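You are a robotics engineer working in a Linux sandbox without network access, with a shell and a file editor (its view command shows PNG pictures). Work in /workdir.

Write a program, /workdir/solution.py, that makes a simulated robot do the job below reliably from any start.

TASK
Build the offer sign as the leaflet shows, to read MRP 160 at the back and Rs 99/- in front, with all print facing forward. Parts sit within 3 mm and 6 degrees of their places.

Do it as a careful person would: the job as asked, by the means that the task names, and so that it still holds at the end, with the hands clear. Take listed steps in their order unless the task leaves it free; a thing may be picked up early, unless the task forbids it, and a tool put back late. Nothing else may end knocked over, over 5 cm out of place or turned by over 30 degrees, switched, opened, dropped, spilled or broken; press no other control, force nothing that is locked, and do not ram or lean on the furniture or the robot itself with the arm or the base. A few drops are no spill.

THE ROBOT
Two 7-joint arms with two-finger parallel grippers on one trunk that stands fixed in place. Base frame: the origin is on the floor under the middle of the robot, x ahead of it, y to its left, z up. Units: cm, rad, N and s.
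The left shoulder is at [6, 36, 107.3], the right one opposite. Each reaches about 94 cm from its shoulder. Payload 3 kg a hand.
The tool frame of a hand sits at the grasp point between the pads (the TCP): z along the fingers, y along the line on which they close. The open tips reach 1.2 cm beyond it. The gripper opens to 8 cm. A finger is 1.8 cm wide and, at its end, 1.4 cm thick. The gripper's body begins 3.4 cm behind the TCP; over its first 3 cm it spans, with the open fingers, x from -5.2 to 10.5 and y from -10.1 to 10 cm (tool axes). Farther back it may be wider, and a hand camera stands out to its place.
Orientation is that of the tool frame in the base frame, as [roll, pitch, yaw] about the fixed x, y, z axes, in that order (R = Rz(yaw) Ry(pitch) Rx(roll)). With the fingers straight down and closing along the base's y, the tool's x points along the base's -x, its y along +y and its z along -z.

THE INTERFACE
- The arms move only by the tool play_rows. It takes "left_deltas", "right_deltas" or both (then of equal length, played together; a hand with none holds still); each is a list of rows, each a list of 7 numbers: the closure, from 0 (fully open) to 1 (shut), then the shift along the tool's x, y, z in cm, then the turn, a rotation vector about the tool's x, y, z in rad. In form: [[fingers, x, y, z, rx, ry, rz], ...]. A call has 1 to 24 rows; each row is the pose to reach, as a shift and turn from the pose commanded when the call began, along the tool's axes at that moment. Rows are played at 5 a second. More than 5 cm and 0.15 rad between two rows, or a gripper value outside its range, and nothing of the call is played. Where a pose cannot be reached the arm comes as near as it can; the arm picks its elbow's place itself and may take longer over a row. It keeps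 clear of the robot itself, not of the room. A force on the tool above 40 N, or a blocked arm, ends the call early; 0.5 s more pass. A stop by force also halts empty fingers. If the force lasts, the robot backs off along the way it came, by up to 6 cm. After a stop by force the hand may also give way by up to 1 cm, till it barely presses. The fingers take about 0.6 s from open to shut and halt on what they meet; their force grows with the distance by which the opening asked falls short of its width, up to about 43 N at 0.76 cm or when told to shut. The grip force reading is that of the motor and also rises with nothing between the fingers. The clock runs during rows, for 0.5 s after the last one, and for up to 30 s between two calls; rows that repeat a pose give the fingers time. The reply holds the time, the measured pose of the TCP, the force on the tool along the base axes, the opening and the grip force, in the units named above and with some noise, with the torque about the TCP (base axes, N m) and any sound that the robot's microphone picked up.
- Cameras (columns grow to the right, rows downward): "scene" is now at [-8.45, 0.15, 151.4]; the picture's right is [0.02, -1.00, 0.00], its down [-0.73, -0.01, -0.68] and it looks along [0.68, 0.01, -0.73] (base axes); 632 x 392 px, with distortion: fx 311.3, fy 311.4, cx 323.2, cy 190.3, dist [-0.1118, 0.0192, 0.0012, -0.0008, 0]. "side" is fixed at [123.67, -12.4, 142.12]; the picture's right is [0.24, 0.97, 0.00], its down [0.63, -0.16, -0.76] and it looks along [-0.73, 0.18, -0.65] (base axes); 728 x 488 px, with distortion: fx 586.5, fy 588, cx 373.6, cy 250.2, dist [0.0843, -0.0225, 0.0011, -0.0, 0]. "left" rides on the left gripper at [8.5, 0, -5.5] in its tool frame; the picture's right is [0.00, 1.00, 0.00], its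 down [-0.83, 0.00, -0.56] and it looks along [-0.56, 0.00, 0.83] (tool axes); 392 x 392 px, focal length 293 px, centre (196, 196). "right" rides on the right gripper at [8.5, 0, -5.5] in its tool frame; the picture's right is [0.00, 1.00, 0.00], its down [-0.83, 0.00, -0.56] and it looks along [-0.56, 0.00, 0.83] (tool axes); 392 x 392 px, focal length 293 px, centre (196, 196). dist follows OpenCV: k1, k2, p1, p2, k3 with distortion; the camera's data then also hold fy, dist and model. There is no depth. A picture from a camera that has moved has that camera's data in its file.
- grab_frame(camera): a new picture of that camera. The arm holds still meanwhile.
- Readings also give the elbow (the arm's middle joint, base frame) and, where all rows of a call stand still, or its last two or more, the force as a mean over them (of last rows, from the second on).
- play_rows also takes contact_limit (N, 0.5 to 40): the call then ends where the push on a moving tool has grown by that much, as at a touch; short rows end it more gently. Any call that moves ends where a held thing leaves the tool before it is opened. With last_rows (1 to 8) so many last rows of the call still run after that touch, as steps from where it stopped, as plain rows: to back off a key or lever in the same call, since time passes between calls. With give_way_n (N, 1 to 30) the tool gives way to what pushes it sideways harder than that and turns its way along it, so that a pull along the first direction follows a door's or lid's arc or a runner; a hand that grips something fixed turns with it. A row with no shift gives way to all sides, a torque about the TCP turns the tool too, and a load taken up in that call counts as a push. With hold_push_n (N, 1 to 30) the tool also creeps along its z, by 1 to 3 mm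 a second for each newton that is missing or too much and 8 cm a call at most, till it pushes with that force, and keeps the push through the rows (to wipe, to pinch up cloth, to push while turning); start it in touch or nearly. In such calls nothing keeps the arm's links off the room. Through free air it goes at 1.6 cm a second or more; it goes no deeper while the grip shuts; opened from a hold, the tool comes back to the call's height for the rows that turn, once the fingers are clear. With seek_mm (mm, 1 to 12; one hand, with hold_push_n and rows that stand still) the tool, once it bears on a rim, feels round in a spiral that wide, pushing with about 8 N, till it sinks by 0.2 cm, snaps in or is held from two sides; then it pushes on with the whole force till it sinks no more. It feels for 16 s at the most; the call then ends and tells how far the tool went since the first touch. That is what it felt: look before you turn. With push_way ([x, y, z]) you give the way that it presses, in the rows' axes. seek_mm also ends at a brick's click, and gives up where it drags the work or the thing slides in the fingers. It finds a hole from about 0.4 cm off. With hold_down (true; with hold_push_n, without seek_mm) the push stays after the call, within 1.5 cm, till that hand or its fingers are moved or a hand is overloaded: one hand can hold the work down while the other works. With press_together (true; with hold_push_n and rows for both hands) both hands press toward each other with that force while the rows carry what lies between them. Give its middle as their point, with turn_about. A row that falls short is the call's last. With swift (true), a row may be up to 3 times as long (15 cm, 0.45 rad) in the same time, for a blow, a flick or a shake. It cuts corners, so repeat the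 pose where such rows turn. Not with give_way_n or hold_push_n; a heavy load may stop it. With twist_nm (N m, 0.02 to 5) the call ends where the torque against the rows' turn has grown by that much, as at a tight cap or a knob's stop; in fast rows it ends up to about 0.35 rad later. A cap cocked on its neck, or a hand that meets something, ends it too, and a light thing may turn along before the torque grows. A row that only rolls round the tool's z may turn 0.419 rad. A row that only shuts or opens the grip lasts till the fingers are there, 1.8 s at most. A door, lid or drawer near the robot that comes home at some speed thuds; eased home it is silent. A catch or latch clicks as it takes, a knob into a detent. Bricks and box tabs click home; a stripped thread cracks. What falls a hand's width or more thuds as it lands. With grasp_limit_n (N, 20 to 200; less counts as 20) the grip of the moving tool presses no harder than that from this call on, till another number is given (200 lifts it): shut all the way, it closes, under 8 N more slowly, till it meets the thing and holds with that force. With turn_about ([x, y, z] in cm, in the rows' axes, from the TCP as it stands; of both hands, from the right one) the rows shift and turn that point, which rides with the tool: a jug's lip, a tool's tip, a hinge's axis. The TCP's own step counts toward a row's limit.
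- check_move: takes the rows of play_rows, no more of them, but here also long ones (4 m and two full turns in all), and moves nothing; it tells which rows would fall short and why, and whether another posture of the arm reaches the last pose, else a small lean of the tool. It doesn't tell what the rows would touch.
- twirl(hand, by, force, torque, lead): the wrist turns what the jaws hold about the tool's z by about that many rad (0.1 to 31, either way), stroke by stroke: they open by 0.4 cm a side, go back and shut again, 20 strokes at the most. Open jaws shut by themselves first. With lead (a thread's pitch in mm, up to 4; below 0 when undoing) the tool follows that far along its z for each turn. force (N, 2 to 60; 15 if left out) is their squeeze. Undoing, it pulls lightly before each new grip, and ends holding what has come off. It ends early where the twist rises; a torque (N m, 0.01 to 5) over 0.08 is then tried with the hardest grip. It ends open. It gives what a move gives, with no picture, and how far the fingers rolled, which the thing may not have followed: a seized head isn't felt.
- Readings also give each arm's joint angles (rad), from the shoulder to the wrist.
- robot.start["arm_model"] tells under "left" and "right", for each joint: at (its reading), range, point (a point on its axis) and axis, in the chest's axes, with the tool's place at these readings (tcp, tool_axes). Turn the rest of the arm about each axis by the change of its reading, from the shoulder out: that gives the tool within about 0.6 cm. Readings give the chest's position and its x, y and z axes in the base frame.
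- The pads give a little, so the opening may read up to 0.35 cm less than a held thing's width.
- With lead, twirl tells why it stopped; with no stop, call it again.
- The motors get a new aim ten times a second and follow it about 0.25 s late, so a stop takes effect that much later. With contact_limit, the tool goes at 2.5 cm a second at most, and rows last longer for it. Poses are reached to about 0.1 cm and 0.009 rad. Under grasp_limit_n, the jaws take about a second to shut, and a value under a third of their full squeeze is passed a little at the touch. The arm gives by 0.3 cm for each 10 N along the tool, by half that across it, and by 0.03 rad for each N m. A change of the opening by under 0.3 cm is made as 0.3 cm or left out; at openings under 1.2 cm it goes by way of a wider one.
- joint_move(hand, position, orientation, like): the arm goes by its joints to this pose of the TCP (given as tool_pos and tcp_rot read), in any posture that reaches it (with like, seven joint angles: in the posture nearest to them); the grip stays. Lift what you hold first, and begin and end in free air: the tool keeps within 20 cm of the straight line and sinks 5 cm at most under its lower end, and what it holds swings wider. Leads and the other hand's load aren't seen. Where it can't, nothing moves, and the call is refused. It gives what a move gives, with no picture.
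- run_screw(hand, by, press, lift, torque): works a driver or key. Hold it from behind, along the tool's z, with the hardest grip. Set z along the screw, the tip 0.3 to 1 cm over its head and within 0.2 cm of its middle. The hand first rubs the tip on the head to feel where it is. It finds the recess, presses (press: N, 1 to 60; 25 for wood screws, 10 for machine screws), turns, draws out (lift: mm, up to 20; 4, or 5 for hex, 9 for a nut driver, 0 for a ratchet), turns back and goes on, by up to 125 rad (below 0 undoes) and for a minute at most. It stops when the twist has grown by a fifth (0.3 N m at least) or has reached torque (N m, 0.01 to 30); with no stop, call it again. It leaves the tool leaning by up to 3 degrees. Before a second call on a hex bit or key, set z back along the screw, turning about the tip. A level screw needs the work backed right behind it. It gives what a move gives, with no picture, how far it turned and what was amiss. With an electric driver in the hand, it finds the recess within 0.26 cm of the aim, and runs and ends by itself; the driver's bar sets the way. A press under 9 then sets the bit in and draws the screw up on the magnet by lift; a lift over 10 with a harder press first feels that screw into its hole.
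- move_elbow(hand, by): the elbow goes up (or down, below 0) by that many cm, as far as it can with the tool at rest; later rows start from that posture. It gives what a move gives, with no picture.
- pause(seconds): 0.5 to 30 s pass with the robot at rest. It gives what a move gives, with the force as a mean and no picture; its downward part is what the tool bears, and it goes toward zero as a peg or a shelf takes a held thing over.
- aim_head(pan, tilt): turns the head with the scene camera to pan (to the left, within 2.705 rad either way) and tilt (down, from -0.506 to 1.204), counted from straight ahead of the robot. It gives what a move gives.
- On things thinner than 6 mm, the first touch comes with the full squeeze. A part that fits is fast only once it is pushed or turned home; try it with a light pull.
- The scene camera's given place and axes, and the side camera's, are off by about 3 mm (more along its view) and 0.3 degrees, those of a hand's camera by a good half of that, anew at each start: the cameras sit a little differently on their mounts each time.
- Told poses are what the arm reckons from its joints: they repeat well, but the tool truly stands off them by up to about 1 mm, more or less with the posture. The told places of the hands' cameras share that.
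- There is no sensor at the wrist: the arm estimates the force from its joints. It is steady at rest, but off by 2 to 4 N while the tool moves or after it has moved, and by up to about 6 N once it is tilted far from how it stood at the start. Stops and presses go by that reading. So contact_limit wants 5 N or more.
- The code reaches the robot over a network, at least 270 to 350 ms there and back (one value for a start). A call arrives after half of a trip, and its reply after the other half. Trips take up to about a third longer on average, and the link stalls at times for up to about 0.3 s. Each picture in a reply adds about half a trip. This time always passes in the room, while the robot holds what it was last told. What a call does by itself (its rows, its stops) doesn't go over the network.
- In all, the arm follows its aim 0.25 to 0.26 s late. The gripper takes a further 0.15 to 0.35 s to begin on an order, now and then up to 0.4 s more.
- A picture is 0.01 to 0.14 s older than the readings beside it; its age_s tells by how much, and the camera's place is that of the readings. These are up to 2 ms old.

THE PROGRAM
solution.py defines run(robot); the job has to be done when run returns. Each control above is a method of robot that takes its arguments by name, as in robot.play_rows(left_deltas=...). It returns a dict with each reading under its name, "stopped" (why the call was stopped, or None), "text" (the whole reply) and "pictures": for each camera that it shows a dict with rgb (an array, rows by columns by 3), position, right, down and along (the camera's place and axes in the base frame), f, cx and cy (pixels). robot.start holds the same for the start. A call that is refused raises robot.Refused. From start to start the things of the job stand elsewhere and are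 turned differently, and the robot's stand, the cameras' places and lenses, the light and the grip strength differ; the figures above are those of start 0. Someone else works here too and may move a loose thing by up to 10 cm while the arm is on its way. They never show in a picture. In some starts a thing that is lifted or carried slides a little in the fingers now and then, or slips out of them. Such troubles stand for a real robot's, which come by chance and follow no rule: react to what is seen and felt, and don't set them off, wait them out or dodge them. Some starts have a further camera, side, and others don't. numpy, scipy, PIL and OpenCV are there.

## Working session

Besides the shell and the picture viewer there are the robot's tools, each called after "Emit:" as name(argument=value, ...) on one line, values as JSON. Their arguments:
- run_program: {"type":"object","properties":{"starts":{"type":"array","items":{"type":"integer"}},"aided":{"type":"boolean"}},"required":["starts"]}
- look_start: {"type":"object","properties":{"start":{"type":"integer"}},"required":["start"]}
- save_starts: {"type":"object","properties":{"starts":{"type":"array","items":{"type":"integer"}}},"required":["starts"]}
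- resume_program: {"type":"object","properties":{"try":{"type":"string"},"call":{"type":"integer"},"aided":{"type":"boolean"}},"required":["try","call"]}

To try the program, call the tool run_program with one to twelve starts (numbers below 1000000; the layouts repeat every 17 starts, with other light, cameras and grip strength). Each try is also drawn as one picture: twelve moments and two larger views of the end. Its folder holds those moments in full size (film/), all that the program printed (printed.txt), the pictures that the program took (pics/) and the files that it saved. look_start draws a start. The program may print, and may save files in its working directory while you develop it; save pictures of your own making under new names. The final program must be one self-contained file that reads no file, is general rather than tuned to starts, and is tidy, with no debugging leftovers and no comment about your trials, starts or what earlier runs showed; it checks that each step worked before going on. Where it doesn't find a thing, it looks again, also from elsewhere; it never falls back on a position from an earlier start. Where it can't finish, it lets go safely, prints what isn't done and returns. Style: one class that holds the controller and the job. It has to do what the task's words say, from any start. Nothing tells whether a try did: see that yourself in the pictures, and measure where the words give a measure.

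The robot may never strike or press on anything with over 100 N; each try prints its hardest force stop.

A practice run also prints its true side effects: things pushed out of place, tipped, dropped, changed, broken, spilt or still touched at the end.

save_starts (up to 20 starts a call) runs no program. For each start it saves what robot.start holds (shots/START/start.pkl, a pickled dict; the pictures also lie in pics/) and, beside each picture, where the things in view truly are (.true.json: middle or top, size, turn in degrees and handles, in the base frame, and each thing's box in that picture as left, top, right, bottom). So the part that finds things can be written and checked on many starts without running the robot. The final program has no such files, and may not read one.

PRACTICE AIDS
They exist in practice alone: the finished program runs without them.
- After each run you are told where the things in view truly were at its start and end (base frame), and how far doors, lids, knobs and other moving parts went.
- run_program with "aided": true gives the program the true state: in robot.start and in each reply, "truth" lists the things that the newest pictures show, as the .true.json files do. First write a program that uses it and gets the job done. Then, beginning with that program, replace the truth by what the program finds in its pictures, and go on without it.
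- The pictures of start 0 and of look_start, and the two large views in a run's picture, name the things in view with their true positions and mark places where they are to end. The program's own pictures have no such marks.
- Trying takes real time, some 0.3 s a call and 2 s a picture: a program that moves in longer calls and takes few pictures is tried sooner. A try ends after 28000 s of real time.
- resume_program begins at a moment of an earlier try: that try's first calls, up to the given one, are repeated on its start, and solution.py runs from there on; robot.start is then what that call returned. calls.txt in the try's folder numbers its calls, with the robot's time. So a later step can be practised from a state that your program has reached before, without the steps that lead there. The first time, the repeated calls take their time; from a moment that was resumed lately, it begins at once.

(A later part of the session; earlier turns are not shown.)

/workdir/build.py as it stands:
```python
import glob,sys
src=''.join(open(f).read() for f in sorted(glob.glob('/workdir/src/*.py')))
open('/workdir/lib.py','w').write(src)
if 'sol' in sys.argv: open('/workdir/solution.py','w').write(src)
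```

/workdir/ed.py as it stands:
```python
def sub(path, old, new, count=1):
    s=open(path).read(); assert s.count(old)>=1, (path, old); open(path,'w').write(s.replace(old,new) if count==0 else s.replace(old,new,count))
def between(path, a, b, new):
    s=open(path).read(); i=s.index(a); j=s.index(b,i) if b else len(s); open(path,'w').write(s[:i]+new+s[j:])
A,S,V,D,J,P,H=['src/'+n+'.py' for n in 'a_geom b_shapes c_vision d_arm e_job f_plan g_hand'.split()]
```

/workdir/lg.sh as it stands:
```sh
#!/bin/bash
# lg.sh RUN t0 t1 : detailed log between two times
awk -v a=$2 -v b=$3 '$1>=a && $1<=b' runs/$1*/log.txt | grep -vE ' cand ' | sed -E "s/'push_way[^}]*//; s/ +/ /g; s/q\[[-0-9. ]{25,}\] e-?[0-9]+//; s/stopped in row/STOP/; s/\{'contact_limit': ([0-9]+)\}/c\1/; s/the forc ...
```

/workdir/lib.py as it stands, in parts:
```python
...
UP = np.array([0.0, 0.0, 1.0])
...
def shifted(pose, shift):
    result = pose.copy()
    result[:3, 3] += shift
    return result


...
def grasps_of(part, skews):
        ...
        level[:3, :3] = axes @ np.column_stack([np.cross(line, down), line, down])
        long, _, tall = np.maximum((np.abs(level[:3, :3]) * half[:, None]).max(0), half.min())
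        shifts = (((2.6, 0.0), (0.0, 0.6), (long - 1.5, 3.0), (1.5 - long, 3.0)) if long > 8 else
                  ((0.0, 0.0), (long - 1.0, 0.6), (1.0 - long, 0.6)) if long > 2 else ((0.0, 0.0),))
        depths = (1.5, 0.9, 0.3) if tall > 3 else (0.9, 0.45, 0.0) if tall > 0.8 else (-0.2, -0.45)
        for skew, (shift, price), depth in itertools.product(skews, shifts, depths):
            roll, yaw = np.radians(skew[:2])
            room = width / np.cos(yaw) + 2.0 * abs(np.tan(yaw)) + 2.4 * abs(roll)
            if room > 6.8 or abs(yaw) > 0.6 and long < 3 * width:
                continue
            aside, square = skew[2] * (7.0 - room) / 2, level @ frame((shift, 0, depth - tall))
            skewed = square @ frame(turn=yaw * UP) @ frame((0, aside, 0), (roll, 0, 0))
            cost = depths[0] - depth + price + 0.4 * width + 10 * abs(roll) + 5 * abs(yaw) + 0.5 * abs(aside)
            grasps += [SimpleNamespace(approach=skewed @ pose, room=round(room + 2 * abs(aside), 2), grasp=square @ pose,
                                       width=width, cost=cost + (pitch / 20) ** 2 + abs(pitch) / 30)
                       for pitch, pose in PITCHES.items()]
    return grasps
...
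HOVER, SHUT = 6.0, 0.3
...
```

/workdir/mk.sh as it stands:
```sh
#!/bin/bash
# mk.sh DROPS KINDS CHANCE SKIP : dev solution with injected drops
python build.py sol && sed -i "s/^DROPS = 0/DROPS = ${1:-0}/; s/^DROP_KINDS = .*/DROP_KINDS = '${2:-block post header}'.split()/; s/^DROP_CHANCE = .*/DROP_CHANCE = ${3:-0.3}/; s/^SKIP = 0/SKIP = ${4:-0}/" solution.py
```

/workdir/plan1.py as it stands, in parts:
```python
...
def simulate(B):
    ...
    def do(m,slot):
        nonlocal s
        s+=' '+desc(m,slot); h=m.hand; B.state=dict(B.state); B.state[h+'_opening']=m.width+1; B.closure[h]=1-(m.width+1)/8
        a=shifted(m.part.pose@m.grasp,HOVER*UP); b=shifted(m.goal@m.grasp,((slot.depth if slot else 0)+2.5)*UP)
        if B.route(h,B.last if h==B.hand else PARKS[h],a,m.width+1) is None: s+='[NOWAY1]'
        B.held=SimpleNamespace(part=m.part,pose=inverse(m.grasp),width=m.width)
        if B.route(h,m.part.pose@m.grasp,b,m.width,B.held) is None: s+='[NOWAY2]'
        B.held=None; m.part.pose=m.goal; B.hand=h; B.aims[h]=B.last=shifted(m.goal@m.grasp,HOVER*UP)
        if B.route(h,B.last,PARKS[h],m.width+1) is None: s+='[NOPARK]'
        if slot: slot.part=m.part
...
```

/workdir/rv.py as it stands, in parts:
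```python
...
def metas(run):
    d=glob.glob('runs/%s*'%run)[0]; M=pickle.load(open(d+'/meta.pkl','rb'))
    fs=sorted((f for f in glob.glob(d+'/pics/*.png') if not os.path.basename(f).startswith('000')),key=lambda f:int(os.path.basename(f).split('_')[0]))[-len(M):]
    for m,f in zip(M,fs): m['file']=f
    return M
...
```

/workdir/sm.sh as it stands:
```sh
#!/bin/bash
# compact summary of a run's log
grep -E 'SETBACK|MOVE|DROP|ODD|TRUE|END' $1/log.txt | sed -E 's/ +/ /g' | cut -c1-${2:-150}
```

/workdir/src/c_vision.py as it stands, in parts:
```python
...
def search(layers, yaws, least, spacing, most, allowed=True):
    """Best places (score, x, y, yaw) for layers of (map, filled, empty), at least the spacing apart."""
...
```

```bash
cd /workdir && python - <<'E'
from ed import *
sub(D,'if room > 6.8 or abs(yaw) > 0.6 and long < 3 * width:','if room > 6.8 or abs(yaw) > 0.6 and long < 3 * width or skew[2] and tall > 1.5:')
sub('plan1.py','a=shifted(m.part.pose@m.grasp,HOVER*UP)','a=shifted(m.part.pose@m.approach,HOVER*UP)')
sub('plan1.py','PARKS[h],a,m.width+1)','PARKS[h],a,m.room+.5)')
E
python build.py sol; (python plan1.py 0 8 > p_0.txt 2>&1 &) ; python plan1.py 4 2 7 > p_1.txt; sleep 5; cat p_0.txt p_1.txt; grep -h MOVE runs/020_start42/log.txt runs/018_start38/log.txt runs/018_start34/log.txt| grep -E ' (6|/-|BLEACH) ' | cut -c1-100
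```

```text
0  MRP:r20/w2.8/c5.0 1:r0/w1.8/c0.7 6:r0/w1.8/c1.6 0:r0/w1.8/c0.7 Rs:r0/w2.8/c1.3 9:r0/w1.8/c4.2 *9:r30/w2.8/c13.2 9:r0/w1.8/c3.8 */-:l0/w2.8/c8.8 /-:l0/w1.8/c3.8 post:l0/w1.2/c0.5 post:l10/w1.2/c1.3 BLEACH:l20/w3.2/c4.5 t25
8  MRP:r0/w1.8/c0.8 1:l0/w1.8/c1.4 *6:l10/w4.4/c8.2 6:l0/w1.8/c1.1 0:r0/w1.8/c1.2 Rs:l0/w2.8/c2.1 9:l0/w1.8/c3.8 9:l0/w1.8/c3.8 /-:l0/w1.8/c3.8 post:l0/w1.2/c0.5 post:l0/w1.2/c0.5 *BLEACH:r20/w2.4/c11.6 BLEACH:r0/w2.4/c1.0 t18
4  MRP:r0/w1.8/c1.0 1:r0/w1.8/c1.5 6:r20/w1.8/c4.3 0:r0/w1.8/c0.7 Rs:l0/w2.8/c2.2 9:l0/w1.8/c3.8 *9:r0/w2.8/c7.4 9:r0/w1.8/c3.9 */-:l22/w3.6/c12.8 /-:r0/w1.8/c4.2 post:l0/w1.2/c0.9 post:l0/w1.2/c0.5 BLEACH:r0/w2.4/c1.4 t27
2  MRP:l10/w2.4/c4.2 1:l0/w1.8/c1.2 6:l0/w1.8/c0.8 *0:r0/w2.8/c4.2 0:r0/w1.8/c0.7 Rs:l10/w2.8/c4.0 9:l0/w1.8/c3.8 9:l0/w1.8/c4.2 /-:l10/w2.2/c8.5 post:l0/w1.2/c0.5 post:l0/w1.2/c0.9 BLEACH:l10/w2.4/c7.2 t18
7  MRP:l0/w1.8/c1.1 1:r10/w1.8/c2.5 6:l10/w3.1/c8.0 0:r0/w1.8/c1.3 Rs:l0/w2.8/c1.5 9:r0/w1.8/c4.2 *9:r0/w2.8/c6.9 9:r0/w1.8/c3.8 /-:r0/w1.8/c3.8 post:l0/w1.2/c0.9 post:l0/w1.2/c0.5 BLEACH:r0/w2.4/c4.4 t23
 204.8 MOVE 6 left to slot w3.95 cost 10.4 lean 20->20
 222.5 MOVE 6 left to slot w2.96 cost 2.3 lean 12->12
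 306.0 MOVE 6 left to table [42.0 -12.0 76.3] w2.80 cost 5.5 lean 10->10
 363.6 MOVE 6 left to slot w1.80 cost 0.7 lean 0->0
1197.7 MOVE /- right to slot w3.64 cost 8.2 lean 20->20
1226.3 MOVE /- right to slot w3.00 cost 2.2 lean 14->14
1281.0 MOVE BLEACH right to table [78.0 -6.0 77.1] w2.40 cost 10.6 lean 20->20
1323.3 MOVE BLEACH right to slot w2.40 cost 1.0 lean 0->0
1629.9 MOVE BLEACH right to table [57.0 -12.0 77.1] w2.40 cost 1.0 lean 19->0
1765.3 MOVE BLEACH left to slot w2.40 cost 1.0 lean 0->0
 189.0 MOVE 6 right to slot w1.80 cost 4.2 lean 20->20
 395.7 MOVE /- left to table [72.0 -12.0 76.3] w3.22 cost 13.2 lean 14->14
 422.5 MOVE /- left to table [81.0 12.0 76.3] w2.90 cost 0.3 lean 10->10
 433.5 MOVE /- left to slot w1.80 cost 3.8 lean 0->0
 526.8 MOVE BLEACH right to slot w2.40 cost 1.4 lean 0->0
 128.7 MOVE BLEACH left to table [48.0 -9.0 77.2] w2.40 cost 10.3 lean 10->10
 240.8 MOVE 6 right to slot w1.80 cost 1.6 lean 0->0
 494.3 MOVE /- left to table [48.0 15.0 76.4] w2.80 cost 8.4 lean 10->10
 539.2 MOVE /- right to slot w1.80 cost 4.2 lean 0->0
 652.0 MOVE BLEACH left to slot w2.40 cost 1.0 lean 0->0
```

```bash
cd /workdir && ./mk.sh 0 && grep -E '^(DROPS|SKIP|OFFSETS)' solution.py; ls runs/022_start52
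```

```text
OFFSETS = [(0, 0, 0), (-2, 2, -3), (2, -2, -3), (-2, -2, 2), (2, 2, -5)] * 3
DROPS = 0
SKIP = 0
calls.txt
film
film.png
log.txt
meta.pkl
pics
printed.txt
solution.py
```

Emit:
run_program(starts=[53,54,55,56,57,58])

```text
start 53: the program ran to its end; ended at 852 s after 447 calls; force stops 1, the hardest at 40 N; side effects: none; picture: runs/023_start53/film.png
truly, at the start (base frame, cm): sign base middle [63.6, 7.9, 76.9], turned 1.0 degrees; red word block middle [84.2, 9.5, 76.3], turned 166.0 degrees; white one block middle [62.5, -0.8, 76.3], turned 178.0 degrees; white six block middle [73.4, -4.8, 76.3], turned 122.0 degrees; white zero block middle [48.6, 8.2, 76.3], turned -89.0 degrees; green word block middle [44.6, 16.7, 76.3], turned -177.0 degrees; yellow nine block middle [65.3, -9.1, 76.3], turned 151.0 degrees; yellow nine block middle [48.1, -2.7, 76.3], turned 144.0 degrees; yellow stroke block middle [87.1, 20.6, 76.3], turned 56.0 degrees; sign post middle [76.8, 18.0, 79.3], turned -89.0 degrees; sign post middle [81.6, 18.1, 79.3], turned -89.0 degrees; sign header middle [60.3, 18.2, 77.1], turned -2.0 degrees; sign leaflet middle [66.1, 35.6, 87.3], turned 5.0 degrees; white eight block middle [48.2, 1.5, 76.3], turned -4.0 degrees
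truly, at the end (base frame, cm): sign base middle [63.6, 7.9, 76.9], turned 1.0 degrees; red word block middle [57.0, 8.2, 80.9], turned 2.0 degrees; white one block middle [61.4, 8.3, 80.9], turned 1.0 degrees; white six block middle [65.8, 8.4, 80.9], turned 1.0 degrees; white zero block middle [70.2, 8.6, 80.9], turned 1.0 degrees; green word block middle [57.0, 3.6, 77.1], turned 2.0 degrees; yellow nine block middle [61.5, 3.7, 77.1], turned 1.0 degrees; yellow nine block middle [65.9, 3.8, 77.1], turned 1.0 degrees; yellow stroke block middle [70.3, 3.9, 77.1], turned 1.0 degrees; sign post middle [56.5, 12.0, 81.5], turned -161.0 degrees; sign post middle [70.5, 12.3, 81.5], turned 176.0 degrees; sign header middle [63.5, 12.2, 87.6], turned 1.0 degrees; sign leaflet middle [66.1, 35.6, 87.3], turned 5.0 degrees
Setback: the part slipped out of the fingers.
The sign is built.

start 54: the program ran to its end; ended at 594 s after 339 calls; force stops 0; side effects: none; picture: runs/023_start54/film.png
truly, at the start (base frame, cm): sign base middle [61.4, 10.6, 76.9], turned -2.0 degrees; red word block middle [62.9, -7.6, 76.3], turned -163.0 degrees; white one block middle [54.9, -3.5, 76.3], turned -71.0 degrees; white six block middle [62.8, 20.6, 76.3], turned 127.0 degrees; white zero block middle [83.1, -10.1, 76.3], turned 151.0 degrees; green word block middle [42.0, -2.7, 76.3], turned 80.0 degrees; yellow nine block middle [73.0, -10.3, 76.3], turned -95.0 degrees; yellow nine block middle [59.8, -1.9, 76.3], turned -155.0 degrees; yellow stroke block middle [68.3, -4.3, 76.3], turned -150.0 degrees; sign post middle [75.4, 16.9, 79.3], turned -103.0 degrees; sign post middle [80.1, 15.8, 79.3], turned -103.0 degrees; sign header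 middle [43.0, 13.4, 77.1], turned -56.0 degrees; white eight block middle [48.2, 1.5, 76.3], turned -4.0 degrees; sign leaflet middle [66.0, 38.0, 87.3], turned -2.0 degrees; yellow five block middle [77.5, 8.5, 76.3], turned -2.0 degrees; post holder middle [77.8, 16.4, 75.5], turned 77.0 degrees
truly, at the end (base frame, cm): sign base middle [61.4, 10.6, 76.9], turned -2.0 degrees; red word block middle [54.9, 11.3, 80.9], turned -2.0 degrees; white one block middle [59.2, 11.2, 80.9], turned -2.0 degrees; white six block middle [63.6, 11.1, 80.9], turned -2.0 degrees; white zero block middle [68.0, 10.8, 80.9], turned -2.0 degrees; green word block middle [54.7, 6.8, 77.1], turned -2.0 degrees; yellow nine block middle [63.4, 6.4, 77.1], turned -2.0 degrees; yellow nine block middle [59.1, 6.6, 77.1], turned -2.0 degrees; yellow stroke block middle [67.9, 6.3, 77.1], turned -2.0 degrees; sign post middle [54.6, 15.2, 81.5], turned 11.0 degrees; sign post middle [68.6, 14.7, 81.5], turned 44.0 degrees; sign header middle [61.6, 15.0, 87.6], turned -2.0 degrees; sign leaflet middle [66.0, 38.0, 87.3], turned -2.0 degrees
The sign is built.

start 55: the program ran to its end; ended at 1232 s after 633 calls; force stops 0; side effects: none; picture: runs/023_start55/film.png
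truly, at the start (base frame, cm): sign base middle [63.6, 2.4, 76.9], turned -2.0 degrees; red word block middle [48.0, 1.3, 76.3], turned 107.0 degrees; white one block middle [41.4, -3.0, 76.3], turned 143.0 degrees; white six block middle [83.6, -4.0, 76.3], turned 47.0 degrees; white zero block middle [61.3, -11.1, 76.3], turned 101.0 degrees; green word block middle [55.4, -13.3, 76.3], turned 145.0 degrees; yellow nine block middle [67.8, -11.3, 76.3], turned 42.0 degrees; yellow nine block middle [44.1, 19.0, 76.3], turned 162.0 degrees; yellow stroke block middle [87.6, 16.9, 76.3], turned -129.0 degrees; sign post middle [69.6, 18.1, 79.3], turned -95.0 degrees; sign post middle [74.4, 17.7, 79.3], turned -95.0 degrees; sign header middle [52.0, 13.3, 77.1], turned 6.0 degrees; sign leaflet middle [68.8, 32.7, 87.3], turned -3.0 degrees; white eight block middle [48.2, -3.5, 76.3], turned -4.0 degrees; post holder middle [72.0, 17.9, 75.5], turned 85.0 degrees; yellow five block middle [77.5, 3.5, 76.3], turned -2.0 degrees
truly, at the end (base frame, cm): sign base middle [63.6, 2.4, 76.9], turned -2.0 degrees; red word block middle [57.0, 3.1, 80.9], turned -2.0 degrees; white one block middle [61.4, 3.0, 80.9], turned -2.0 degrees; white six block middle [65.8, 2.8, 80.9], turned -2.0 degrees; white zero block middle [70.2, 2.7, 80.9], turned -2.0 degrees; green word block middle [56.8, -1.6, 77.1], turned -2.0 degrees; yellow nine block middle [61.3, -1.7, 77.1], turned -2.0 degrees; yellow nine block middle [65.6, -1.8, 77.1], turned -2.0 degrees; yellow stroke block middle [70.0, -2.0, 77.1], turned -2.0 degrees; sign post middle [70.7, 6.4, 81.5], turned 24.0 degrees; sign post middle [56.7, 6.9, 81.5], turned -152.0 degrees; sign header middle [63.7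, 6.7, 87.6], turned -2.0 degrees; sign leaflet middle [68.8, 32.7, 87.3], turned -3.0 degrees
Setback: the part slipped out of the fingers.
Setback: the yellow block /- is not where it should be.
Setback: the part slipped out of the fingers.
Setback: the part slipped out of the fingers.
The sign is built.

start 56: the program ran to its end; ended at 664 s after 375 calls; force stops 0; side effects: none; picture: runs/023_start56/film.png
truly, at the start (base frame, cm): sign base middle [62.5, 5.9, 76.9], turned -5.0 degrees; red word block middle [50.3, -6.6, 76.3], turned -102.0 degrees; white one block middle [43.8, 9.8, 76.3], turned 11.0 degrees; white six block middle [72.2, -9.9, 76.3], turned -59.0 degrees; white zero block middle [41.1, -6.5, 76.3], turned 75.0 degrees; green word block middle [72.7, -4.0, 76.3], turned 1.0 degrees; yellow nine block middle [75.9, 3.4, 76.3], turned -73.0 degrees; yellow nine block middle [60.2, -8.2, 76.3], turned 102.0 degrees; yellow stroke block middle [82.8, 4.5, 76.3], turned -92.0 degrees; sign post middle [74.0, 16.9, 79.3], turned -93.0 degrees; sign post middle [78.8, 16.6, 79.3], turned -93.0 degrees; sign header middle [52.7, 17.4, 77.1], turned -5.0 degrees; sign leaflet middle [67.2, 31.6, 87.3], turned 0.0 degrees; white eight block middle [48.2, 1.5, 76.3], turned -4.0 degrees; post holder middle [76.4, 16.8, 75.5], turned 87.0 degrees; yellow five block middle [77.5, 8.5, 76.3], turned -2.0 degrees
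truly, at the end (base frame, cm): sign base middle [62.5, 5.9, 76.9], turned -5.0 degrees; red word block middle [56.0, 7.0, 80.9], turned -5.0 degrees; white one block middle [60.4, 6.6, 80.9], turned -5.0 degrees; white six block middle [64.7, 6.2, 80.9], turned -5.0 degrees; white zero block middle [69.1, 5.8, 80.9], turned -5.0 degrees; green word block middle [55.6, 2.5, 77.1], turned -5.0 degrees; yellow nine block middle [64.3, 1.6, 77.1], turned -5.0 degrees; yellow nine block middle [60.0, 2.0, 77.1], turned -5.0 degrees; yellow stroke block middle [68.7, 1.2, 77.1], turned -5.0 degrees; sign post middle [69.9, 9.5, 81.5], turned -179.0 degrees; sign post middle [56.0, 10.8, 81.5], turned -171.0 degrees; sign header middle [62.9, 10.2, 87.6], turned -5.0 degrees; sign leaflet middle [67.2, 31.6, 87.3], turned 0.0 degrees
Setback: the part slipped out of the fingers.
The sign is built.

start 57: the program ran to its end; ended at 601 s after 331 calls; force stops 0; side effects: none; picture: runs/023_start57/film.png
truly, at the start (base frame, cm): sign base middle [57.8, 7.1, 76.9], turned 0.0 degrees; red word block middle [77.3, -8.4, 76.3], turned -159.0 degrees; white one block middle [49.5, -7.0, 76.3], turned -53.0 degrees; white six block middle [63.0, -6.8, 76.3], turned 2.0 degrees; white zero block middle [44.3, 17.3, 76.3], turned 112.0 degrees; green word block middle [71.6, -6.3, 76.3], turned -127.0 degrees; yellow nine block middle [71.6, 2.0, 76.3], turned 131.0 degrees; yellow nine block middle [54.9, 17.3, 76.3], turned 1.0 degrees; yellow stroke block middle [78.8, -3.5, 76.3], turned -151.0 degrees; sign post middle [67.3, 19.6, 79.3], turned -66.0 degrees; sign post middle [71.7, 21.5, 79.3], turned -66.0 degrees; sign header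 middle [47.8, 23.7, 77.1], turned -8.0 degrees; sign leaflet middle [58.0, 40.4, 87.3], turned 5.0 degrees; white eight block middle [43.2, 1.5, 76.3], turned -4.0 degrees; post holder middle [69.5, 20.6, 75.5], turned 114.0 degrees
truly, at the end (base frame, cm): sign base middle [57.8, 7.1, 76.9], turned 0.0 degrees; red word block middle [51.2, 7.6, 80.9], turned 0.0 degrees; white one block middle [55.6, 7.6, 80.9], turned 0.0 degrees; white six block middle [60.0, 7.6, 80.9], turned 1.0 degrees; white zero block middle [64.4, 7.6, 80.9], turned 0.0 degrees; green word block middle [51.2, 3.0, 77.1], turned 0.0 degrees; yellow nine block middle [55.6, 3.0, 77.1], turned 1.0 degrees; yellow nine block middle [60.0, 3.0, 77.1], turned 0.0 degrees; yellow stroke block middle [64.4, 3.0, 77.1], turned 0.0 degrees; sign post middle [50.8, 11.4, 81.5], turned 165.0 degrees; sign post middle [64.8, 11.4, 81.5], turned -103.0 degrees; sign header middle [57.8, 11.4, 87.6], turned 0.0 degrees; sign leaflet middle [58.0, 40.4, 87.3], turned 5.0 degrees
The sign is built.

start 58: the program ran to its end; ended at 738 s after 403 calls; force stops 0; side effects: none; picture: runs/023_start58/film.png
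truly, at the start (base frame, cm): sign base middle [62.2, 2.6, 76.9], turned -1.0 degrees; red word block middle [46.8, -9.1, 76.3], turned 45.0 degrees; white one block middle [45.9, 1.9, 76.3], turned -57.0 degrees; white six block middle [82.6, 3.2, 76.3], turned 95.0 degrees; white zero block middle [42.5, 7.7, 76.3], turned 17.0 degrees; green word block middle [56.6, -16.0, 76.3], turned 128.0 degrees; yellow nine block middle [68.4, -6.9, 76.3], turned 164.0 degrees; yellow nine block middle [66.8, -15.6, 76.3], turned -77.0 degrees; yellow stroke block middle [58.0, -10.2, 76.3], turned 5.0 degrees; sign post middle [76.1, 11.4, 79.3], turned -101.0 degrees; sign post middle [80.9, 10.4, 79.3], turned -101.0 degrees; sign header middle [48.7, 15.4, 77.1], turned 8.0 degrees; sign leaflet middle [67.3, 30.6, 87.3], turned 0.0 degrees; white eight block middle [48.2, -3.5, 76.3], turned -4.0 degrees; post holder middle [78.5, 10.9, 75.5], turned 79.0 degrees; yellow five block middle [77.5, 3.5, 76.3], turned -2.0 degrees
truly, at the end (base frame, cm): sign base middle [62.2, 2.6, 76.9], turned -1.0 degrees; red word block middle [55.6, 3.2, 80.9], turned -1.0 degrees; white one block middle [60.0, 3.2, 80.9], turned -1.0 degrees; white six block middle [64.4, 3.1, 80.9], turned 0.0 degrees; white zero block middle [68.8, 3.0, 80.9], turned -1.0 degrees; green word block middle [55.5, -1.4, 77.1], turned 0.0 degrees; yellow nine block middle [64.4, -1.5, 77.1], turned -1.0 degrees; yellow nine block middle [60.0, -1.4, 77.1], turned -1.0 degrees; yellow stroke block middle [68.7, -1.6, 77.1], turned 0.0 degrees; sign post middle [55.3, 7.0, 81.5], turned 13.0 degrees; sign post middle [69.3, 6.8, 81.5], turned -3.0 degrees; sign header middle [62.3, 7.0, 87.6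], turned -1.0 degrees; sign leaflet middle [67.3, 30.6, 87.3], turned 0.0 degrees
Setback: the part slipped out of the fingers.
The sign is built.
```

```bash
cd /workdir && for s in 53 55 56 58; do echo == $s; ./sm.sh runs/023_start$s 130 | grep -B1 -A3 -E 'SETBACK|ODD' ; done; grep -E "40|overl" runs/023_start53/log.txt | grep -i stop | cut -c1-250; cat runs/023_start53/calls.txt | head -3
```

```text
== 53
 180.8 ODD header green None [60.3 18.4 77.1] up[-0.00 -0.00 1.00] 
 180.8 MOVE MRP left to slot w1.8/2.4 cost 3.8 lean 10->10
 226.7 MOVE 1 left to slot w1.8/1.8 cost 1.2 lean 0->0
 260.3 MOVE 6 left to slot w1.8/1.8 cost 0.8 lean 0->0
 289.5 MOVE 0 right to table [57.0 -3.0 76.3] w2.8/2.8 cost 4.2 lean 0->0
 323.2 SETBACK the part slipped out of the fingers <- put/put/travel
 437.8 ODD header green None [60.3 18.3 77.1] up[-0.00 -0.00 1.00] 
 437.8 ODD block white None [53.4 -1.5 75.0] up[-0.00 1.00 -0.00] 
 437.8 MOVE None left to table [57.0 -6.0 76.3] w2.8/7.0 cost 18.4 lean 30->60
 471.3 MOVE None left to table [57.0 -6.0 76.3] w2.9/0.0 cost 9.0 lean 30->60
 526.0 MOVE 0 left to slot w1.8/1.8 cost 0.7 lean 0->0
== 55
 161.6 MOVE MRP right to slot w1.8/1.8 cost 1.0 lean 0->0
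 180.4 SETBACK the part slipped out of the fingers <- put/put/travel
 249.2 ODD block red MRP [47.4 6.3 75.4] up[-1.00 0.00 0.00] 
 249.2 MOVE MRP right to table [78.0 -12.0 75.4] w1.8/1.8 cost 20.0 lean 0->0
 312.4 MOVE MRP right to slot w1.8/1.8 cost 14.4 lean 30->60
 359.6 MOVE 1 right to slot w1.8/1.8 cost 1.5 lean 0->0
--
 646.6 MOVE /- left to table [72.0 -12.0 76.3] w2.8/3.2 cost 12.4 lean 10->10
 693.5 SETBACK the yellow block /- is not where it should be <- put/put/confirm
 761.8 MOVE /- right to slot w1.8/1.8 cost 3.8 lean 0->0
 790.1 SETBACK the part slipped out of the fingers <- put/put/travel
 860.1 ODD block yellow /- [73.6 -7.5 74.9] up[-0.00 -1.00 -0.00] 
 860.1 MOVE /- right to table [72.0 -15.0 74.9] w4.6/4.6 cost 22.1 lean 0->0
 916.5 MOVE /- right to table [69.0 -12.0 76.3] w2.8/2.8 cost 21.6 lean 30->60
 960.2 MOVE /- right to slot w1.8/1.8 cost 3.8 lean 0->0
--
1064.6 MOVE BLEACH right to slot w2.4/2.4 cost 1.4 lean 0->0
1094.5 SETBACK the part slipped out of the fingers <- put/put/travel
1173.5 MOVE BLEACH left to slot w2.4/2.4 cost 1.6 lean 0->0
1231.6 END
== 56
 486.8 MOVE post left to slot w1.2/1.2 cost 0.5 lean 0->0
 500.0 SETBACK the part slipped out of the fingers <- pick/rise/line
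 561.8 MOVE post left to slot w1.2/1.2 cost 0.9 lean 0->0
 605.8 MOVE BLEACH right to slot w2.4/2.4 cost 13.7 lean 40->40
 664.0 END
== 58
 359.7 MOVE 9 right to table [69.0 -12.0 76.3] w2.8/2.8 cost 6.9 lean 0->0
 389.4 SETBACK the part slipped out of the fingers <- put/put/travel
 468.0 ODD block yellow 9 [69.6 -14.0 75.4] up[1.00 0.00 -0.00] 
 468.0 MOVE 9 right to table [66.0 -12.0 76.3] w1.8/1.8 cost 20.1 lean 30->60
 511.8 MOVE 9 right to slot w1.8/1.8 cost 3.8 lean 0->0
 543.8 MOVE /- right to slot w1.8/1.8 cost 3.8 lean 0->0
  96.2   felt [0.27] stopped in row 9 (le [-0.40 0.40 0.70]
 222.9   . play l 3 {'hold_push_n': 8, 'seek_mm': 3, 'push_way': [0.16955163090657693, -0.0004979816406886136, 0.9855211801230894]} [56.80 8.21 82.34] o1.80 g22 F[0 -0 1] q[0.0 0.6 0.5 2.0 -0.3 0.8 -2.5] e32 stopped in row 3 (left hand): it sank and 
 566.1   . play l 3 {'hold_push_n': 8, 'seek_mm': 3, 'push_way': [-6.533490353527913e-05, 0.00033831607714659707, 0.9999999406367892]} [70.08 8.59 82.36] o1.80 g22 F[-0 -0 1] q[0.7 0.8 -0.4 1.6 0.4 0.8 0.2] e20 stopped in row 3 (left hand): it sank a
1 1.6 s play_rows
2 5.2 s play_rows
3 6.7 s play_rows
```

```bash
cd /workdir && python - <<'E'
import re
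for l in open('runs/023_start53/log.txt'):
    m=re.search(r'F\[(.*?)\]',l)
    if m and (max(abs(float(x)) for x in m.group(1).split())>9 or 'stopped' in l and 'changed' not in l): print(re.sub(r'q\[.*?\]','',l.strip())[:230])
E
./lg.sh 023_start53 190 228; echo; ./lg.sh 023_start53 548 572
```

```text
222.9   . play l 3 {'hold_push_n': 8, 'seek_mm': 3, 'push_way': [0.16955163090657693, -0.0004979816406886136, 0.9855211801230894]} [56.80 8.21 82.34] o1.80 g22 F[0 -0 1]  e32 stopped in row 3 (left hand): it sank and bears again, 
323.2   . play r 9  [50.30 5.93 85.03] o0.00 g17 F[0 -0 1]  e-25 stopped in row 8 (right hand): the held thing left the tool; the comma
566.1   . play l 3 {'hold_push_n': 8, 'seek_mm': 3, 'push_way': [-6.533490353527913e-05, 0.00033831607714659707, 0.9999999406367892]} [70.08 8.59 82.36] o1.80 g22 F[-0 -0 1]  e20 stopped in row 3 (left hand): it sank and bears aga
608.2   . play l 3 {'hold_push_n': 8, 'seek_mm': 3, 'push_way': [-0.17366737232135604, 7.988463304179412e-07, 0.9848043682835472]} [57.04 3.48 78.90] o2.80 g22 F[0 -0 2]  e20 stopped in row 3 (left hand): it sank and bears again, 
728.2   . play l 3  [70.15 3.82 80.68] o2.25 g0 F[-1 0 1]  e22 stopped in row 1 (left hand): the force on the tool passed its limit a
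 191.4 l 8 [84.61 12.82 87.52] o3.75 g0 F[-0 0 -0]  
 194.1 l 8 [84.16 9.55 83.71] o3.75 g0 F[1 0 0]  
 194.1 pic 21
 194.1 confirm MRP q[0.96] moved [0.01 0.06 -0.00][-0.0 0.0 0.2] 
 197.1 l 4 c8 [84.25 9.61 79.71] o3.75 g0 F[-1 0 1]  
 197.1 pic 22
 197.1 confirm MRP q[0.99] moved [0.00 -0.02 -0.01][-0.0 0.0 -0.0] 
 199.4 l 3 c8 [84.22 9.66 77.75] o3.75 g0 F[0 0 0]  
 199.4 pic 23
 199.4 confirm MRP q[0.94] moved [-0.03 0.01 0.05][-0.0 0.0 -0.2] 
 203.4 l 3 [84.22 9.66 77.76] o1.80 g22 F[-1 -1 -0]  
 204.7 l 2 [84.21 9.64 78.98] o1.80 g22 F[1 -0 -1]  
 204.7 pic 24
 204.7 hold MRP q[0.89 0.90 3.00] moved [-0.04 0.10 0.01][0.1 -0.0 -0.0] 
 208.4 l 9 [77.14 9.31 88.07] o1.80 g22 F[0 0 -0]  
 211.1 l 9 [66.37 8.80 87.98] o1.80 g22 F[0 -0 1]  
 213.7 l 9 [56.89 8.29 85.73] o1.80 g22 F[-0 -1 0]  
 213.7 pic 25
 213.7 hold MRP q[0.50 0.86 3.00] moved [0.04 0.15 -0.09][0.1 0.2 0.1] 
 213.7 base q[0.81] moved [0.08 -0.00 -0.01][0.0 0.0 0.0] 
 216.1 l 2 c10 [56.90 8.14 84.02] o1.80 g22 F[-0 -1 1]  
 216.1 pic 26
 216.1 hold MRP q[1.00] moved [-0.01 0.03 0.08][0.0 -0.1 0.0] 
 216.1 base q[0.81] moved [0.08 0.01 -0.01][0.0 0.0 -0.1] 
 217.7 l 1 c10 [56.91 8.15 83.96] o1.80 g22 F[-1 -1 0]  
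 219.8 l 6 c10 [56.92 8.12 83.31] o1.80 g22 F[1 -0 1]  STOP 5 (left hand): touch
 219.8 blocked [-0.02 -0.03 0.99]
 222.9 l 3 {'hold_push_n': 8, 'seek_mm': 3, } [56.80 8.21 82.34] o1.80 g22 F[0 -0 1]  STOP 3 (left hand): it sank and bears again, or is held from 
 222.9 inserted [-0.14 0.06 0.02] [-0.10]
 224.7 l 3 [56.79 8.20 82.35] o3.20 g0 F[0 -0 0]  
 226.7 l 6 [56.78 8.22 88.27] o3.20 g0 F[-0 1 -0]  
 226.7 pic 27
 226.7 base q[0.86] moved [0.05 0.04 -0.02][0.0 0.0 0.0] 
 226.7 sits MRP q[1.00] moved [-0.01 0.05 0.04][0.0 -0.1 0.2] 
 226.7 MOVE 1 left to slot w1.8/1.8 cost 1.2 lean 0->0

 549.0 l 9 [63.69 1.11 91.03] o1.80 g22 F[-0 -0 1]  
 551.5 l 8 [67.43 5.47 91.00] o1.80 g21 F[-1 -0 1]  
 554.0 l 8 [70.25 8.66 85.80] o1.80 g22 F[-1 0 0]  
 554.0 pic 74
 554.0 hold 0 q[0.96] moved [-0.06 0.07 -0.06][-0.0 0.3 -0.0] 
 554.0 base q[0.90] moved [-0.01 0.02 -0.04][0.0 -0.0 0.0] 
 556.2 l 2 c10 [70.22 8.47 83.96] o1.80 g22 F[-1 1 1]  
 556.2 pic 75
 556.2 hold 0 q[1.00] moved [0.01 0.10 -0.02][0.0 0.0 -0.1] 
 556.2 base q[0.90] moved [0.01 0.05 -0.03][-0.0 -0.0 -0.0] 
 557.9 l 1 c10 [70.21 8.51 83.99] o1.80 g22 F[-0 0 1]  
 560.0 l 7 c10 [70.21 8.51 83.17] o1.80 g22 F[-1 0 1]  STOP 6 (left hand): touch
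 560.0 blocked [0.03 -0.02 0.88]
 566.1 l 3 {'hold_push_n': 8, 'seek_mm': 3, } [70.08 8.59 82.36] o1.80 g22 F[-0 -0 1]  STOP 3 (left hand): it sank and bears again, or is held from 
 566.1 inserted [-0.10 0.06 0.07] [-0.10]
 567.8 l 3 [70.07 8.59 82.36] o3.20 g0 F[-1 0 0]  
 569.9 l 6 [70.05 8.55 88.34] o3.20 g0 F[0 0 0]  
 569.9 pic 76
 569.9 base q[0.90] moved [0.02 0.03 -0.02][0.0 -0.0 0.0] 
 569.9 sits 0 q[0.94] moved [-0.01 0.02 0.00][-0.1 -0.1 -0.1] 
 569.9 MOVE Rs left to slot w2.8/2.8 cost 3.7 lean 10->10
```

```bash
cd /workdir && ./lg.sh 023_start53 700 735 200; grep -n '728.2' runs/023_start53/log.txt | cut -c1-300; python - <<'E'
from rv import *
M=metas('023_start53'); print([(i,round(m['t'])) for i,m in enumerate(M) if 712<m['t']<735])
E
```

```text
 701.7 l 6 [77.66 13.14 88.69] o3.62 g0 F[1 -0 1]  
 703.7 l 5 [87.04 20.71 84.57] o3.62 g0 F[0 0 -1]  
 703.7 pic 98
 703.7 confirm /- q[0.95] moved [-0.05 0.00 -0.00][0.0 0.0 0.4] 
 706.7 l 4 c8 [87.03 20.65 80.63] o3.62 g0 F[-0 1 0]  
 706.7 pic 99
 706.7 confirm /- q[0.95] moved [0.02 -0.00 -0.01][0.0 0.0 -0.2] 
 709.1 l 3 c8 [87.04 20.68 78.61] o3.62 g0 F[-0 0 0]  
 709.1 pic 100
 709.1 confirm /- q[0.94] moved [0.01 0.01 -0.00][0.0 0.0 0.1] 
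 713.2 l 3 [87.01 20.68 78.61] o1.75 g22 F[-2 0 1]  
 714.5 l 2 [87.04 20.73 79.87] o1.75 g22 F[-0 0 0]  
 714.5 pic 101
 714.5 hold /- q[0.71 0.71 0.00] moved [0.05 0.02 0.04][0.2 -0.2 0.1] 
 718.5 l 9 [77.77 11.44 91.82] o1.75 g22 F[1 1 0]  
 720.9 l 8 [70.26 3.89 82.87] o1.75 g22 F[-1 -0 0]  
 720.9 pic 102
 720.9 hold /- q[0.76 0.81 7.00] moved [0.02 0.04 -1.45][0.1 -0.1 -0.0] 
 720.9 base q[0.93] moved [-0.08 -0.02 0.02][-0.0 0.0 -0.1] 
 722.8 l 1 c10 [70.17 3.84 82.60] o1.75 g22 F[0 0 1]  
 722.8 pic 103
 722.8 hold /- q[0.74 0.75 1.00] moved [0.01 -0.01 0.07][-0.0 -0.1 0.0] 
 722.8 base q[0.93] moved [-0.10 -0.00 0.02][-0.0 0.0 -0.1] 
 724.8 l 1 c10 [70.18 3.83 82.50] o1.75 g22 F[-1 1 -0]  
 726.8 l 6 c10 [70.17 3.81 80.73] o1.75 g22 F[0 0 2]  
 726.8 inserted [0.00 -0.06 -0.09] [-0.10]
 728.2 l 3 [70.15 3.82 80.68] o2.25 g0 F[-1 0 1]  STOP 1 (left hand): the force on the tool passed its limit a 
 730.4 l 6 [70.16 3.88 86.62] o2.25 g0 F[-1 -0 -0]  
 730.4 pic 104
 730.4 base q[0.93] moved [-0.00 0.00 0.01][-0.0 0.0 -0.0] 
 730.4 sits /- q[1.00] moved [0.02 0.05 -0.10][-0.0 -0.0 -0.0] 
 730.4 MOVE post left to slot w1.2/1.2 cost 0.5 lean 0->0
586: 728.2   . play l 3  [70.15 3.82 80.68] o2.25 g0 F[-1 0 1] q[0.5 0.9 -0.1 1.5 0.1 0.8 0.4] e22 stopped in row 1 (left hand): the force on the tool passed its limit a 
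[(101, 714), (102, 721), (103, 723), (104, 730)]
```

```bash
cd /workdir && python rv.py 023_start53 101 102 103 101n 102n 103n; grep -n -B3 -A3 ' 728\.' runs/023_start53/calls.txt | head; grep -c . runs/023_start53/printed.txt
```

```text
372-372 723.2 s grab_frame
373-373 724.8 s play_rows
374-374 726.8 s play_rows
375:375 728.2 s play_rows
376-376 730.4 s play_rows
377-377 730.8 s grab_frame
378-378 735.6 s play_rows
2
```

View /workdir/v/a.png

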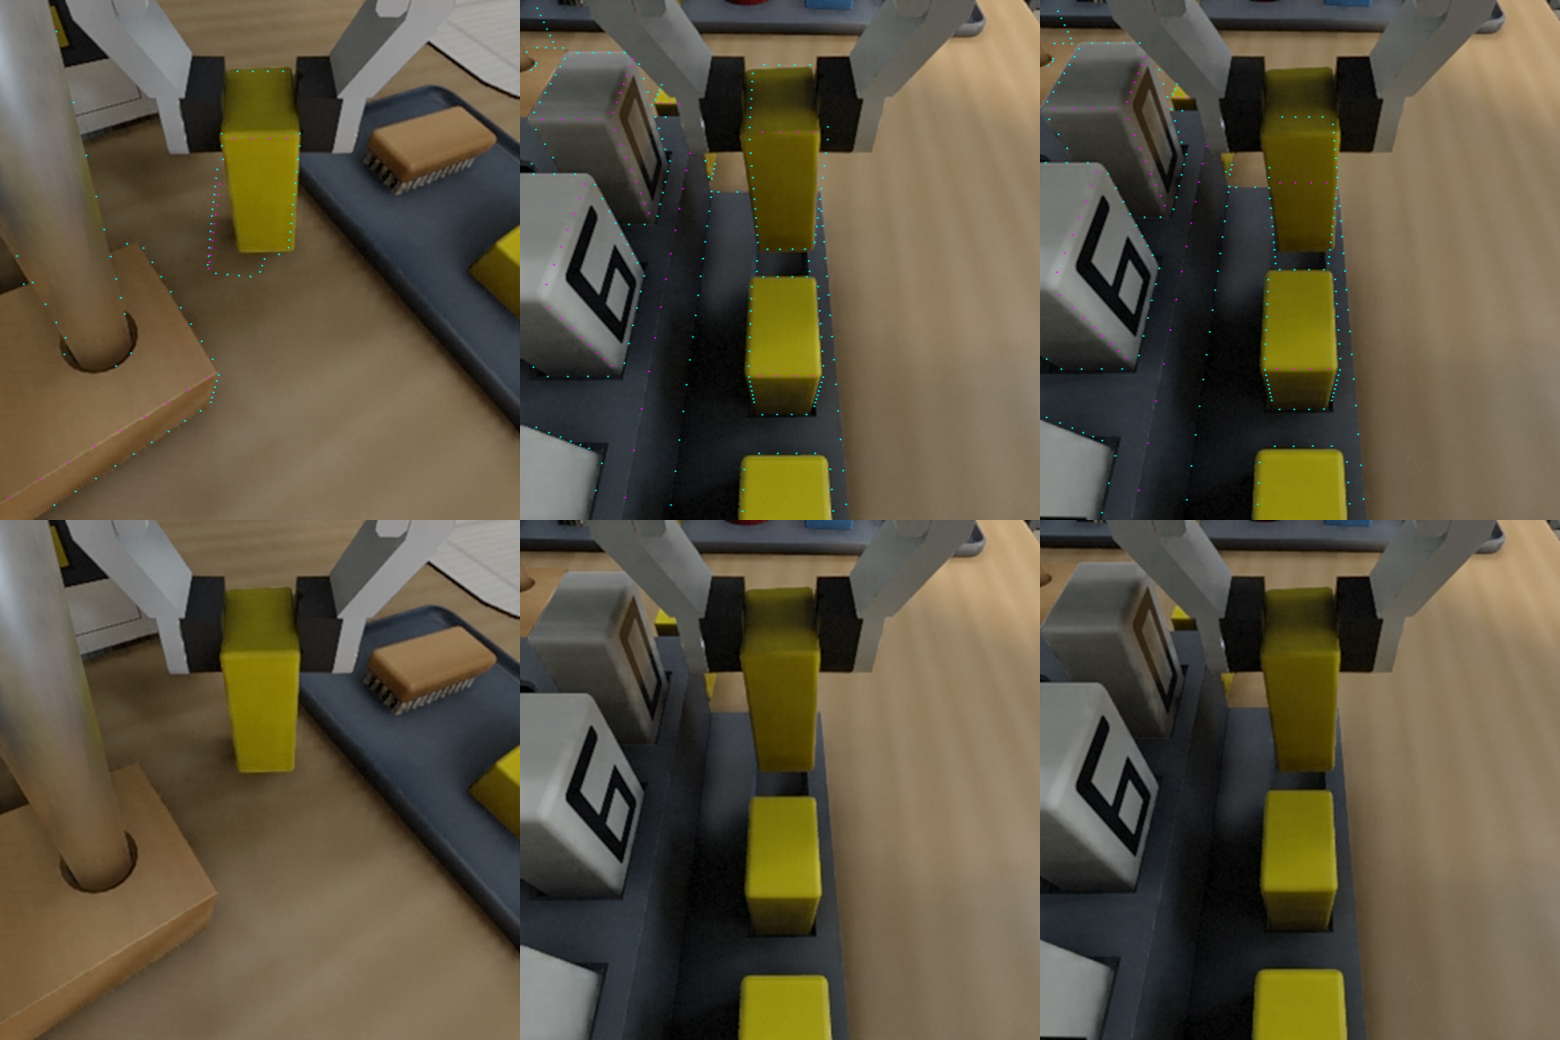

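```bash
cd /workdir && python - <<'E'
import re,glob,numpy as np
n=0
for f in sorted(glob.glob('runs/02[0-3]_start*/log.txt'))+sorted(glob.glob('runs/01[89]_start*/log.txt')):
    for l in open(f):
        m=re.match(r'\s*([\d.]+)\s+hold (\S*) q\[(.*?)\] moved \[(.*?)\]\[(.*?)\](.*)',l)
        if m:
            n+=1; mv=np.array(m.group(4).split(),float); r=np.array(m.group(5).split(),float)
            if np.linalg.norm(mv)>0.25 or np.linalg.norm(r)>2.5: print(f[5:16],m.group(1),m.group(2),m.group(3),mv,r,m.group(6)[:45])
print(n)
E
```

```text
020_start41 188.9 6 0.57 0.62 0.91 [-0.05 -0.24 -0.32] [-9.6  1.7 -6.9]  err [-0.44 -0.32 0.03] yaw -3.0 tilt 11.9/11
020_start41 194.6 6 0.68 0.63 0.79 0.63 0.79 0.27 0.15 0.19 0.13 [ 0.16  0.25 -0.03] [ 2.8 -1.3 -0.4]  err [0.04 -0.20 0.02] yaw -3.2 tilt 3.0/1
020_start42 222.5 6 0.45 0.76 0.89 0.39 0.34 0.43 0.37 0.37 0.21 0.35 0.21 [ 0.02 -0.23 -0.27] [-9.1  6.9  1.8]  err [0.19 -0.08 0.17] yaw 1.5 tilt 8.5/7
020_start42 231.1 6 0.47 0.54 0.51 0.34 0.48 0.26 0.10 0.25 0.17 [ 0.2  -0.05  0.57] [-0.1 -0.2 -0. ]  err [0.16 0.07 0.82] yaw 1.7 tilt 0.3/2
020_start42 238.2 6 0.52 0.51 0.52 0.87 0.58 0.86 0.70 0.18 0.73 [-0.05  0.02 -0.63] [ 0.  -0.2 -0. ]  err [0.14 0.12 0.13] yaw 1.6 tilt 0.2/2
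020_start42 933.1 Rs 0.57 0.55 0.56 0.55 0.64 0.52 0.60 0.51 0.81 [-0.83  0.03 -1.3 ] [ 0.2 14.8 -0.1]  err [1.26 0.09 0.79] yaw 178.6 tilt 165.2/90
020_start42 1129.3 Rs 0.53 0.48 0.54 0.52 0.54 0.58 0.46 0.58 0.48 [-0.01  0.   -0.97] [-0.  0.  0.]  err [-0.05 0.10 -0.80] yaw -0.4 tilt 0.2/0
020_start42 1226.3 /- 0.46 0.98 0.87 [ 0.37  0.24 -0.26] [  7.7 -11.5   0.3]  err [0.20 0.01 0.13] yaw 0.2 tilt 6.0/6
020_start42 1504.6 post 0.59 0.68 0.56 0.74 0.54 0.75 0.67 0.68 0.55 [ 0.06 -0.02 -0.97] [ 0.1 -0.1  0. ]  err [-0.13 -0.29 -0.86] yaw -177.6 tilt 3.3/
021_start47 561.5  0.41 0.61 0.51 0.63 0.40 0.54 0.56 0.47 0.36 [ 0.05 -0.13 -0.73] [ 0.1 -0.   0.1]  err [0.01 0.03 -0.63] yaw -179.5 tilt 90.2/9
021_start48 119.8 post 0.71 0.70 0.55 0.67 0.58 0.74 0.69 0.74 0.64 [ 0.01  0.05 -1.52] [ 0.1 -0.1  0. ]  err [0.19 -0.03 0.47] yaw -1.6 tilt 0.0/0
021_start48 482.0 post 0.46 0.55 0.39 0.33 0.37 0.17 0.38 0.08 0.03 [-0.03 -0.01  0.25] [ 0.3 -0.3  0. ]  err [-0.97 -0.84 0.23] yaw -95.9 tilt 89.6/9
021_start48 497.5 post 0.50 0.42 0.39 0.78 0.75 0.93 0.83 0.91 0.81 [ 0.01  0.09 -1.02] [ 0.5 -0.1  0. ]  err [-0.14 -0.21 0.13] yaw 119.9 tilt 179.1/
022_start49 344.6 BLEACH 0.88 0.90 3.00 [-0.   -0.01 -0.71] [ 0.   0.2 -0.1]  err [-0.00 -0.06 -0.72] yaw -0.4 tilt 0.2/0
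022_start51 197.7 post 0.83 0.89 11.00 [0.28 0.4  0.17] [-0.2  0.3  0. ]  err [0.23 0.30 0.32] yaw 179.6 tilt 1.0/1
022_start51 746.8 /- 0.57 0.91 1.00 [ 0.2   0.15 -0.14] [ 0.6 -0.9  0. ]  err [0.00 0.06 0.00] yaw -0.2 tilt 0.0/1
023_start53 481.1  0.59 0.72 1.00 [ 0.14  0.26 -0.14] [ 0.6 -0.3  0. ]  
023_start53 685.4 9 0.74 0.92 3.00 [-0.01  0.08 -0.41] [ 0.1  0.  -0.1]  
023_start53 720.9 /- 0.76 0.81 7.00 [ 0.02  0.04 -1.45] [ 0.1 -0.1 -0. ]  
023_start54 296.6 Rs 0.58 0.62 15.00 [-0.03 -0.98 -0.51] [ 0.2 -0.  -0. ]  
023_start54 343.9 Rs 0.67 0.70 11.00 [0.01 0.49 0.28] [-0.1 -0.  -0. ]  
023_start54 380.9 9 0.90 0.95 13.00 [ 0.48 -0.04 -0.18] [-0.   0.1  0. ]  
023_start55 684.6 /- 0.41 0.47 15.00 [ 0.85 -0.56 -0.11] [-0.  0. -0.]  
023_start55 1044.7 post 0.69 0.95 13.00 [ 0.15 -0.37 -0.  ] [ 1.   0.7 -0. ]  
023_start55 1055.1 post 0.90 0.92 11.00 [-0.28 -0.33  0.06] [ 0.8 -0.4  0. ]  
023_start57 382.9 9 0.84 0.85 5.00 [ 0.01  0.   -1.07] [ 0. -0. -0.]  
023_start57 389.2 9 0.56 0.82 14.00 [ 0.03 -0.25  0.87] [ 5.3 -0.  -0. ]  
023_start58 210.8 6 0.10 0.40 6.00 [ 0.48  1.02 -0.74] [14.3 -4.1  2.6]  
023_start58 218.8 6 0.49 0.70 12.00 [-1.    0.06  0.19] [ 0.2  8.4 -0. ]  
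023_start58 295.2 Rs 0.35 0.89 13.00 [ 0.01 -0.49 -0.43] [ 0.2 -0.  -0. ]  
018_start36 328.1 0 0.78 0.81 0.72 0.71 0.70 [-0.15 -0.12  0.2 ] [-0.5  0.7  0. ]  err [0.00 -0.05 0.07] yaw 0.4 tilt 0.9/1
018_start36 546.8 post 0.72 0.83 0.79 0.55 0.59 [-0.12  0.21 -0.04] [2.2 1.9 0. ]  err [0.20 -0.03 -0.24] yaw -0.5 tilt 2.9/0
018_start36 600.2 post 0.68 0.85 0.83 0.56 0.57 [0.21 0.19 0.02] [ 2.1 -2.1  0. ]  err [-0.00 -0.04 -0.24] yaw 0.6 tilt 2.9/0
018_start38 453.7 /- 0.78 0.92 0.83 0.86 0.81 [ 0.1  -0.07 -0.34] [-0.1 -0.5  0.1]  err [0.04 -0.15 -0.02] yaw -0.0 tilt 0.2/0
018_start38 489.2 post 0.87 0.88 0.88 0.55 0.64 [ 0.16  0.24 -0.12] [ 2.3 -1.3 -0. ]  err [0.03 -0.11 -0.20] yaw 179.0 tilt 1.0/2
018_start39 249.5 Rs 0.57 0.50 0.51 0.65 0.37 [-0.09 -0.52 -0.5 ] [-2.2  0.3 -0. ]  err [-0.08 -0.58 -0.41] yaw -0.3 tilt 2.3/0
019_start35 510.1 9 0.62 0.53 0.64 0.54 0.60 0.09 0.53 0.09 0.20 [-0.06 -0.02 -0.02] [-0.6  2.9 -0. ]  err [0.08 -0.03 0.47] yaw -0.3 tilt 89.8/90
795
```

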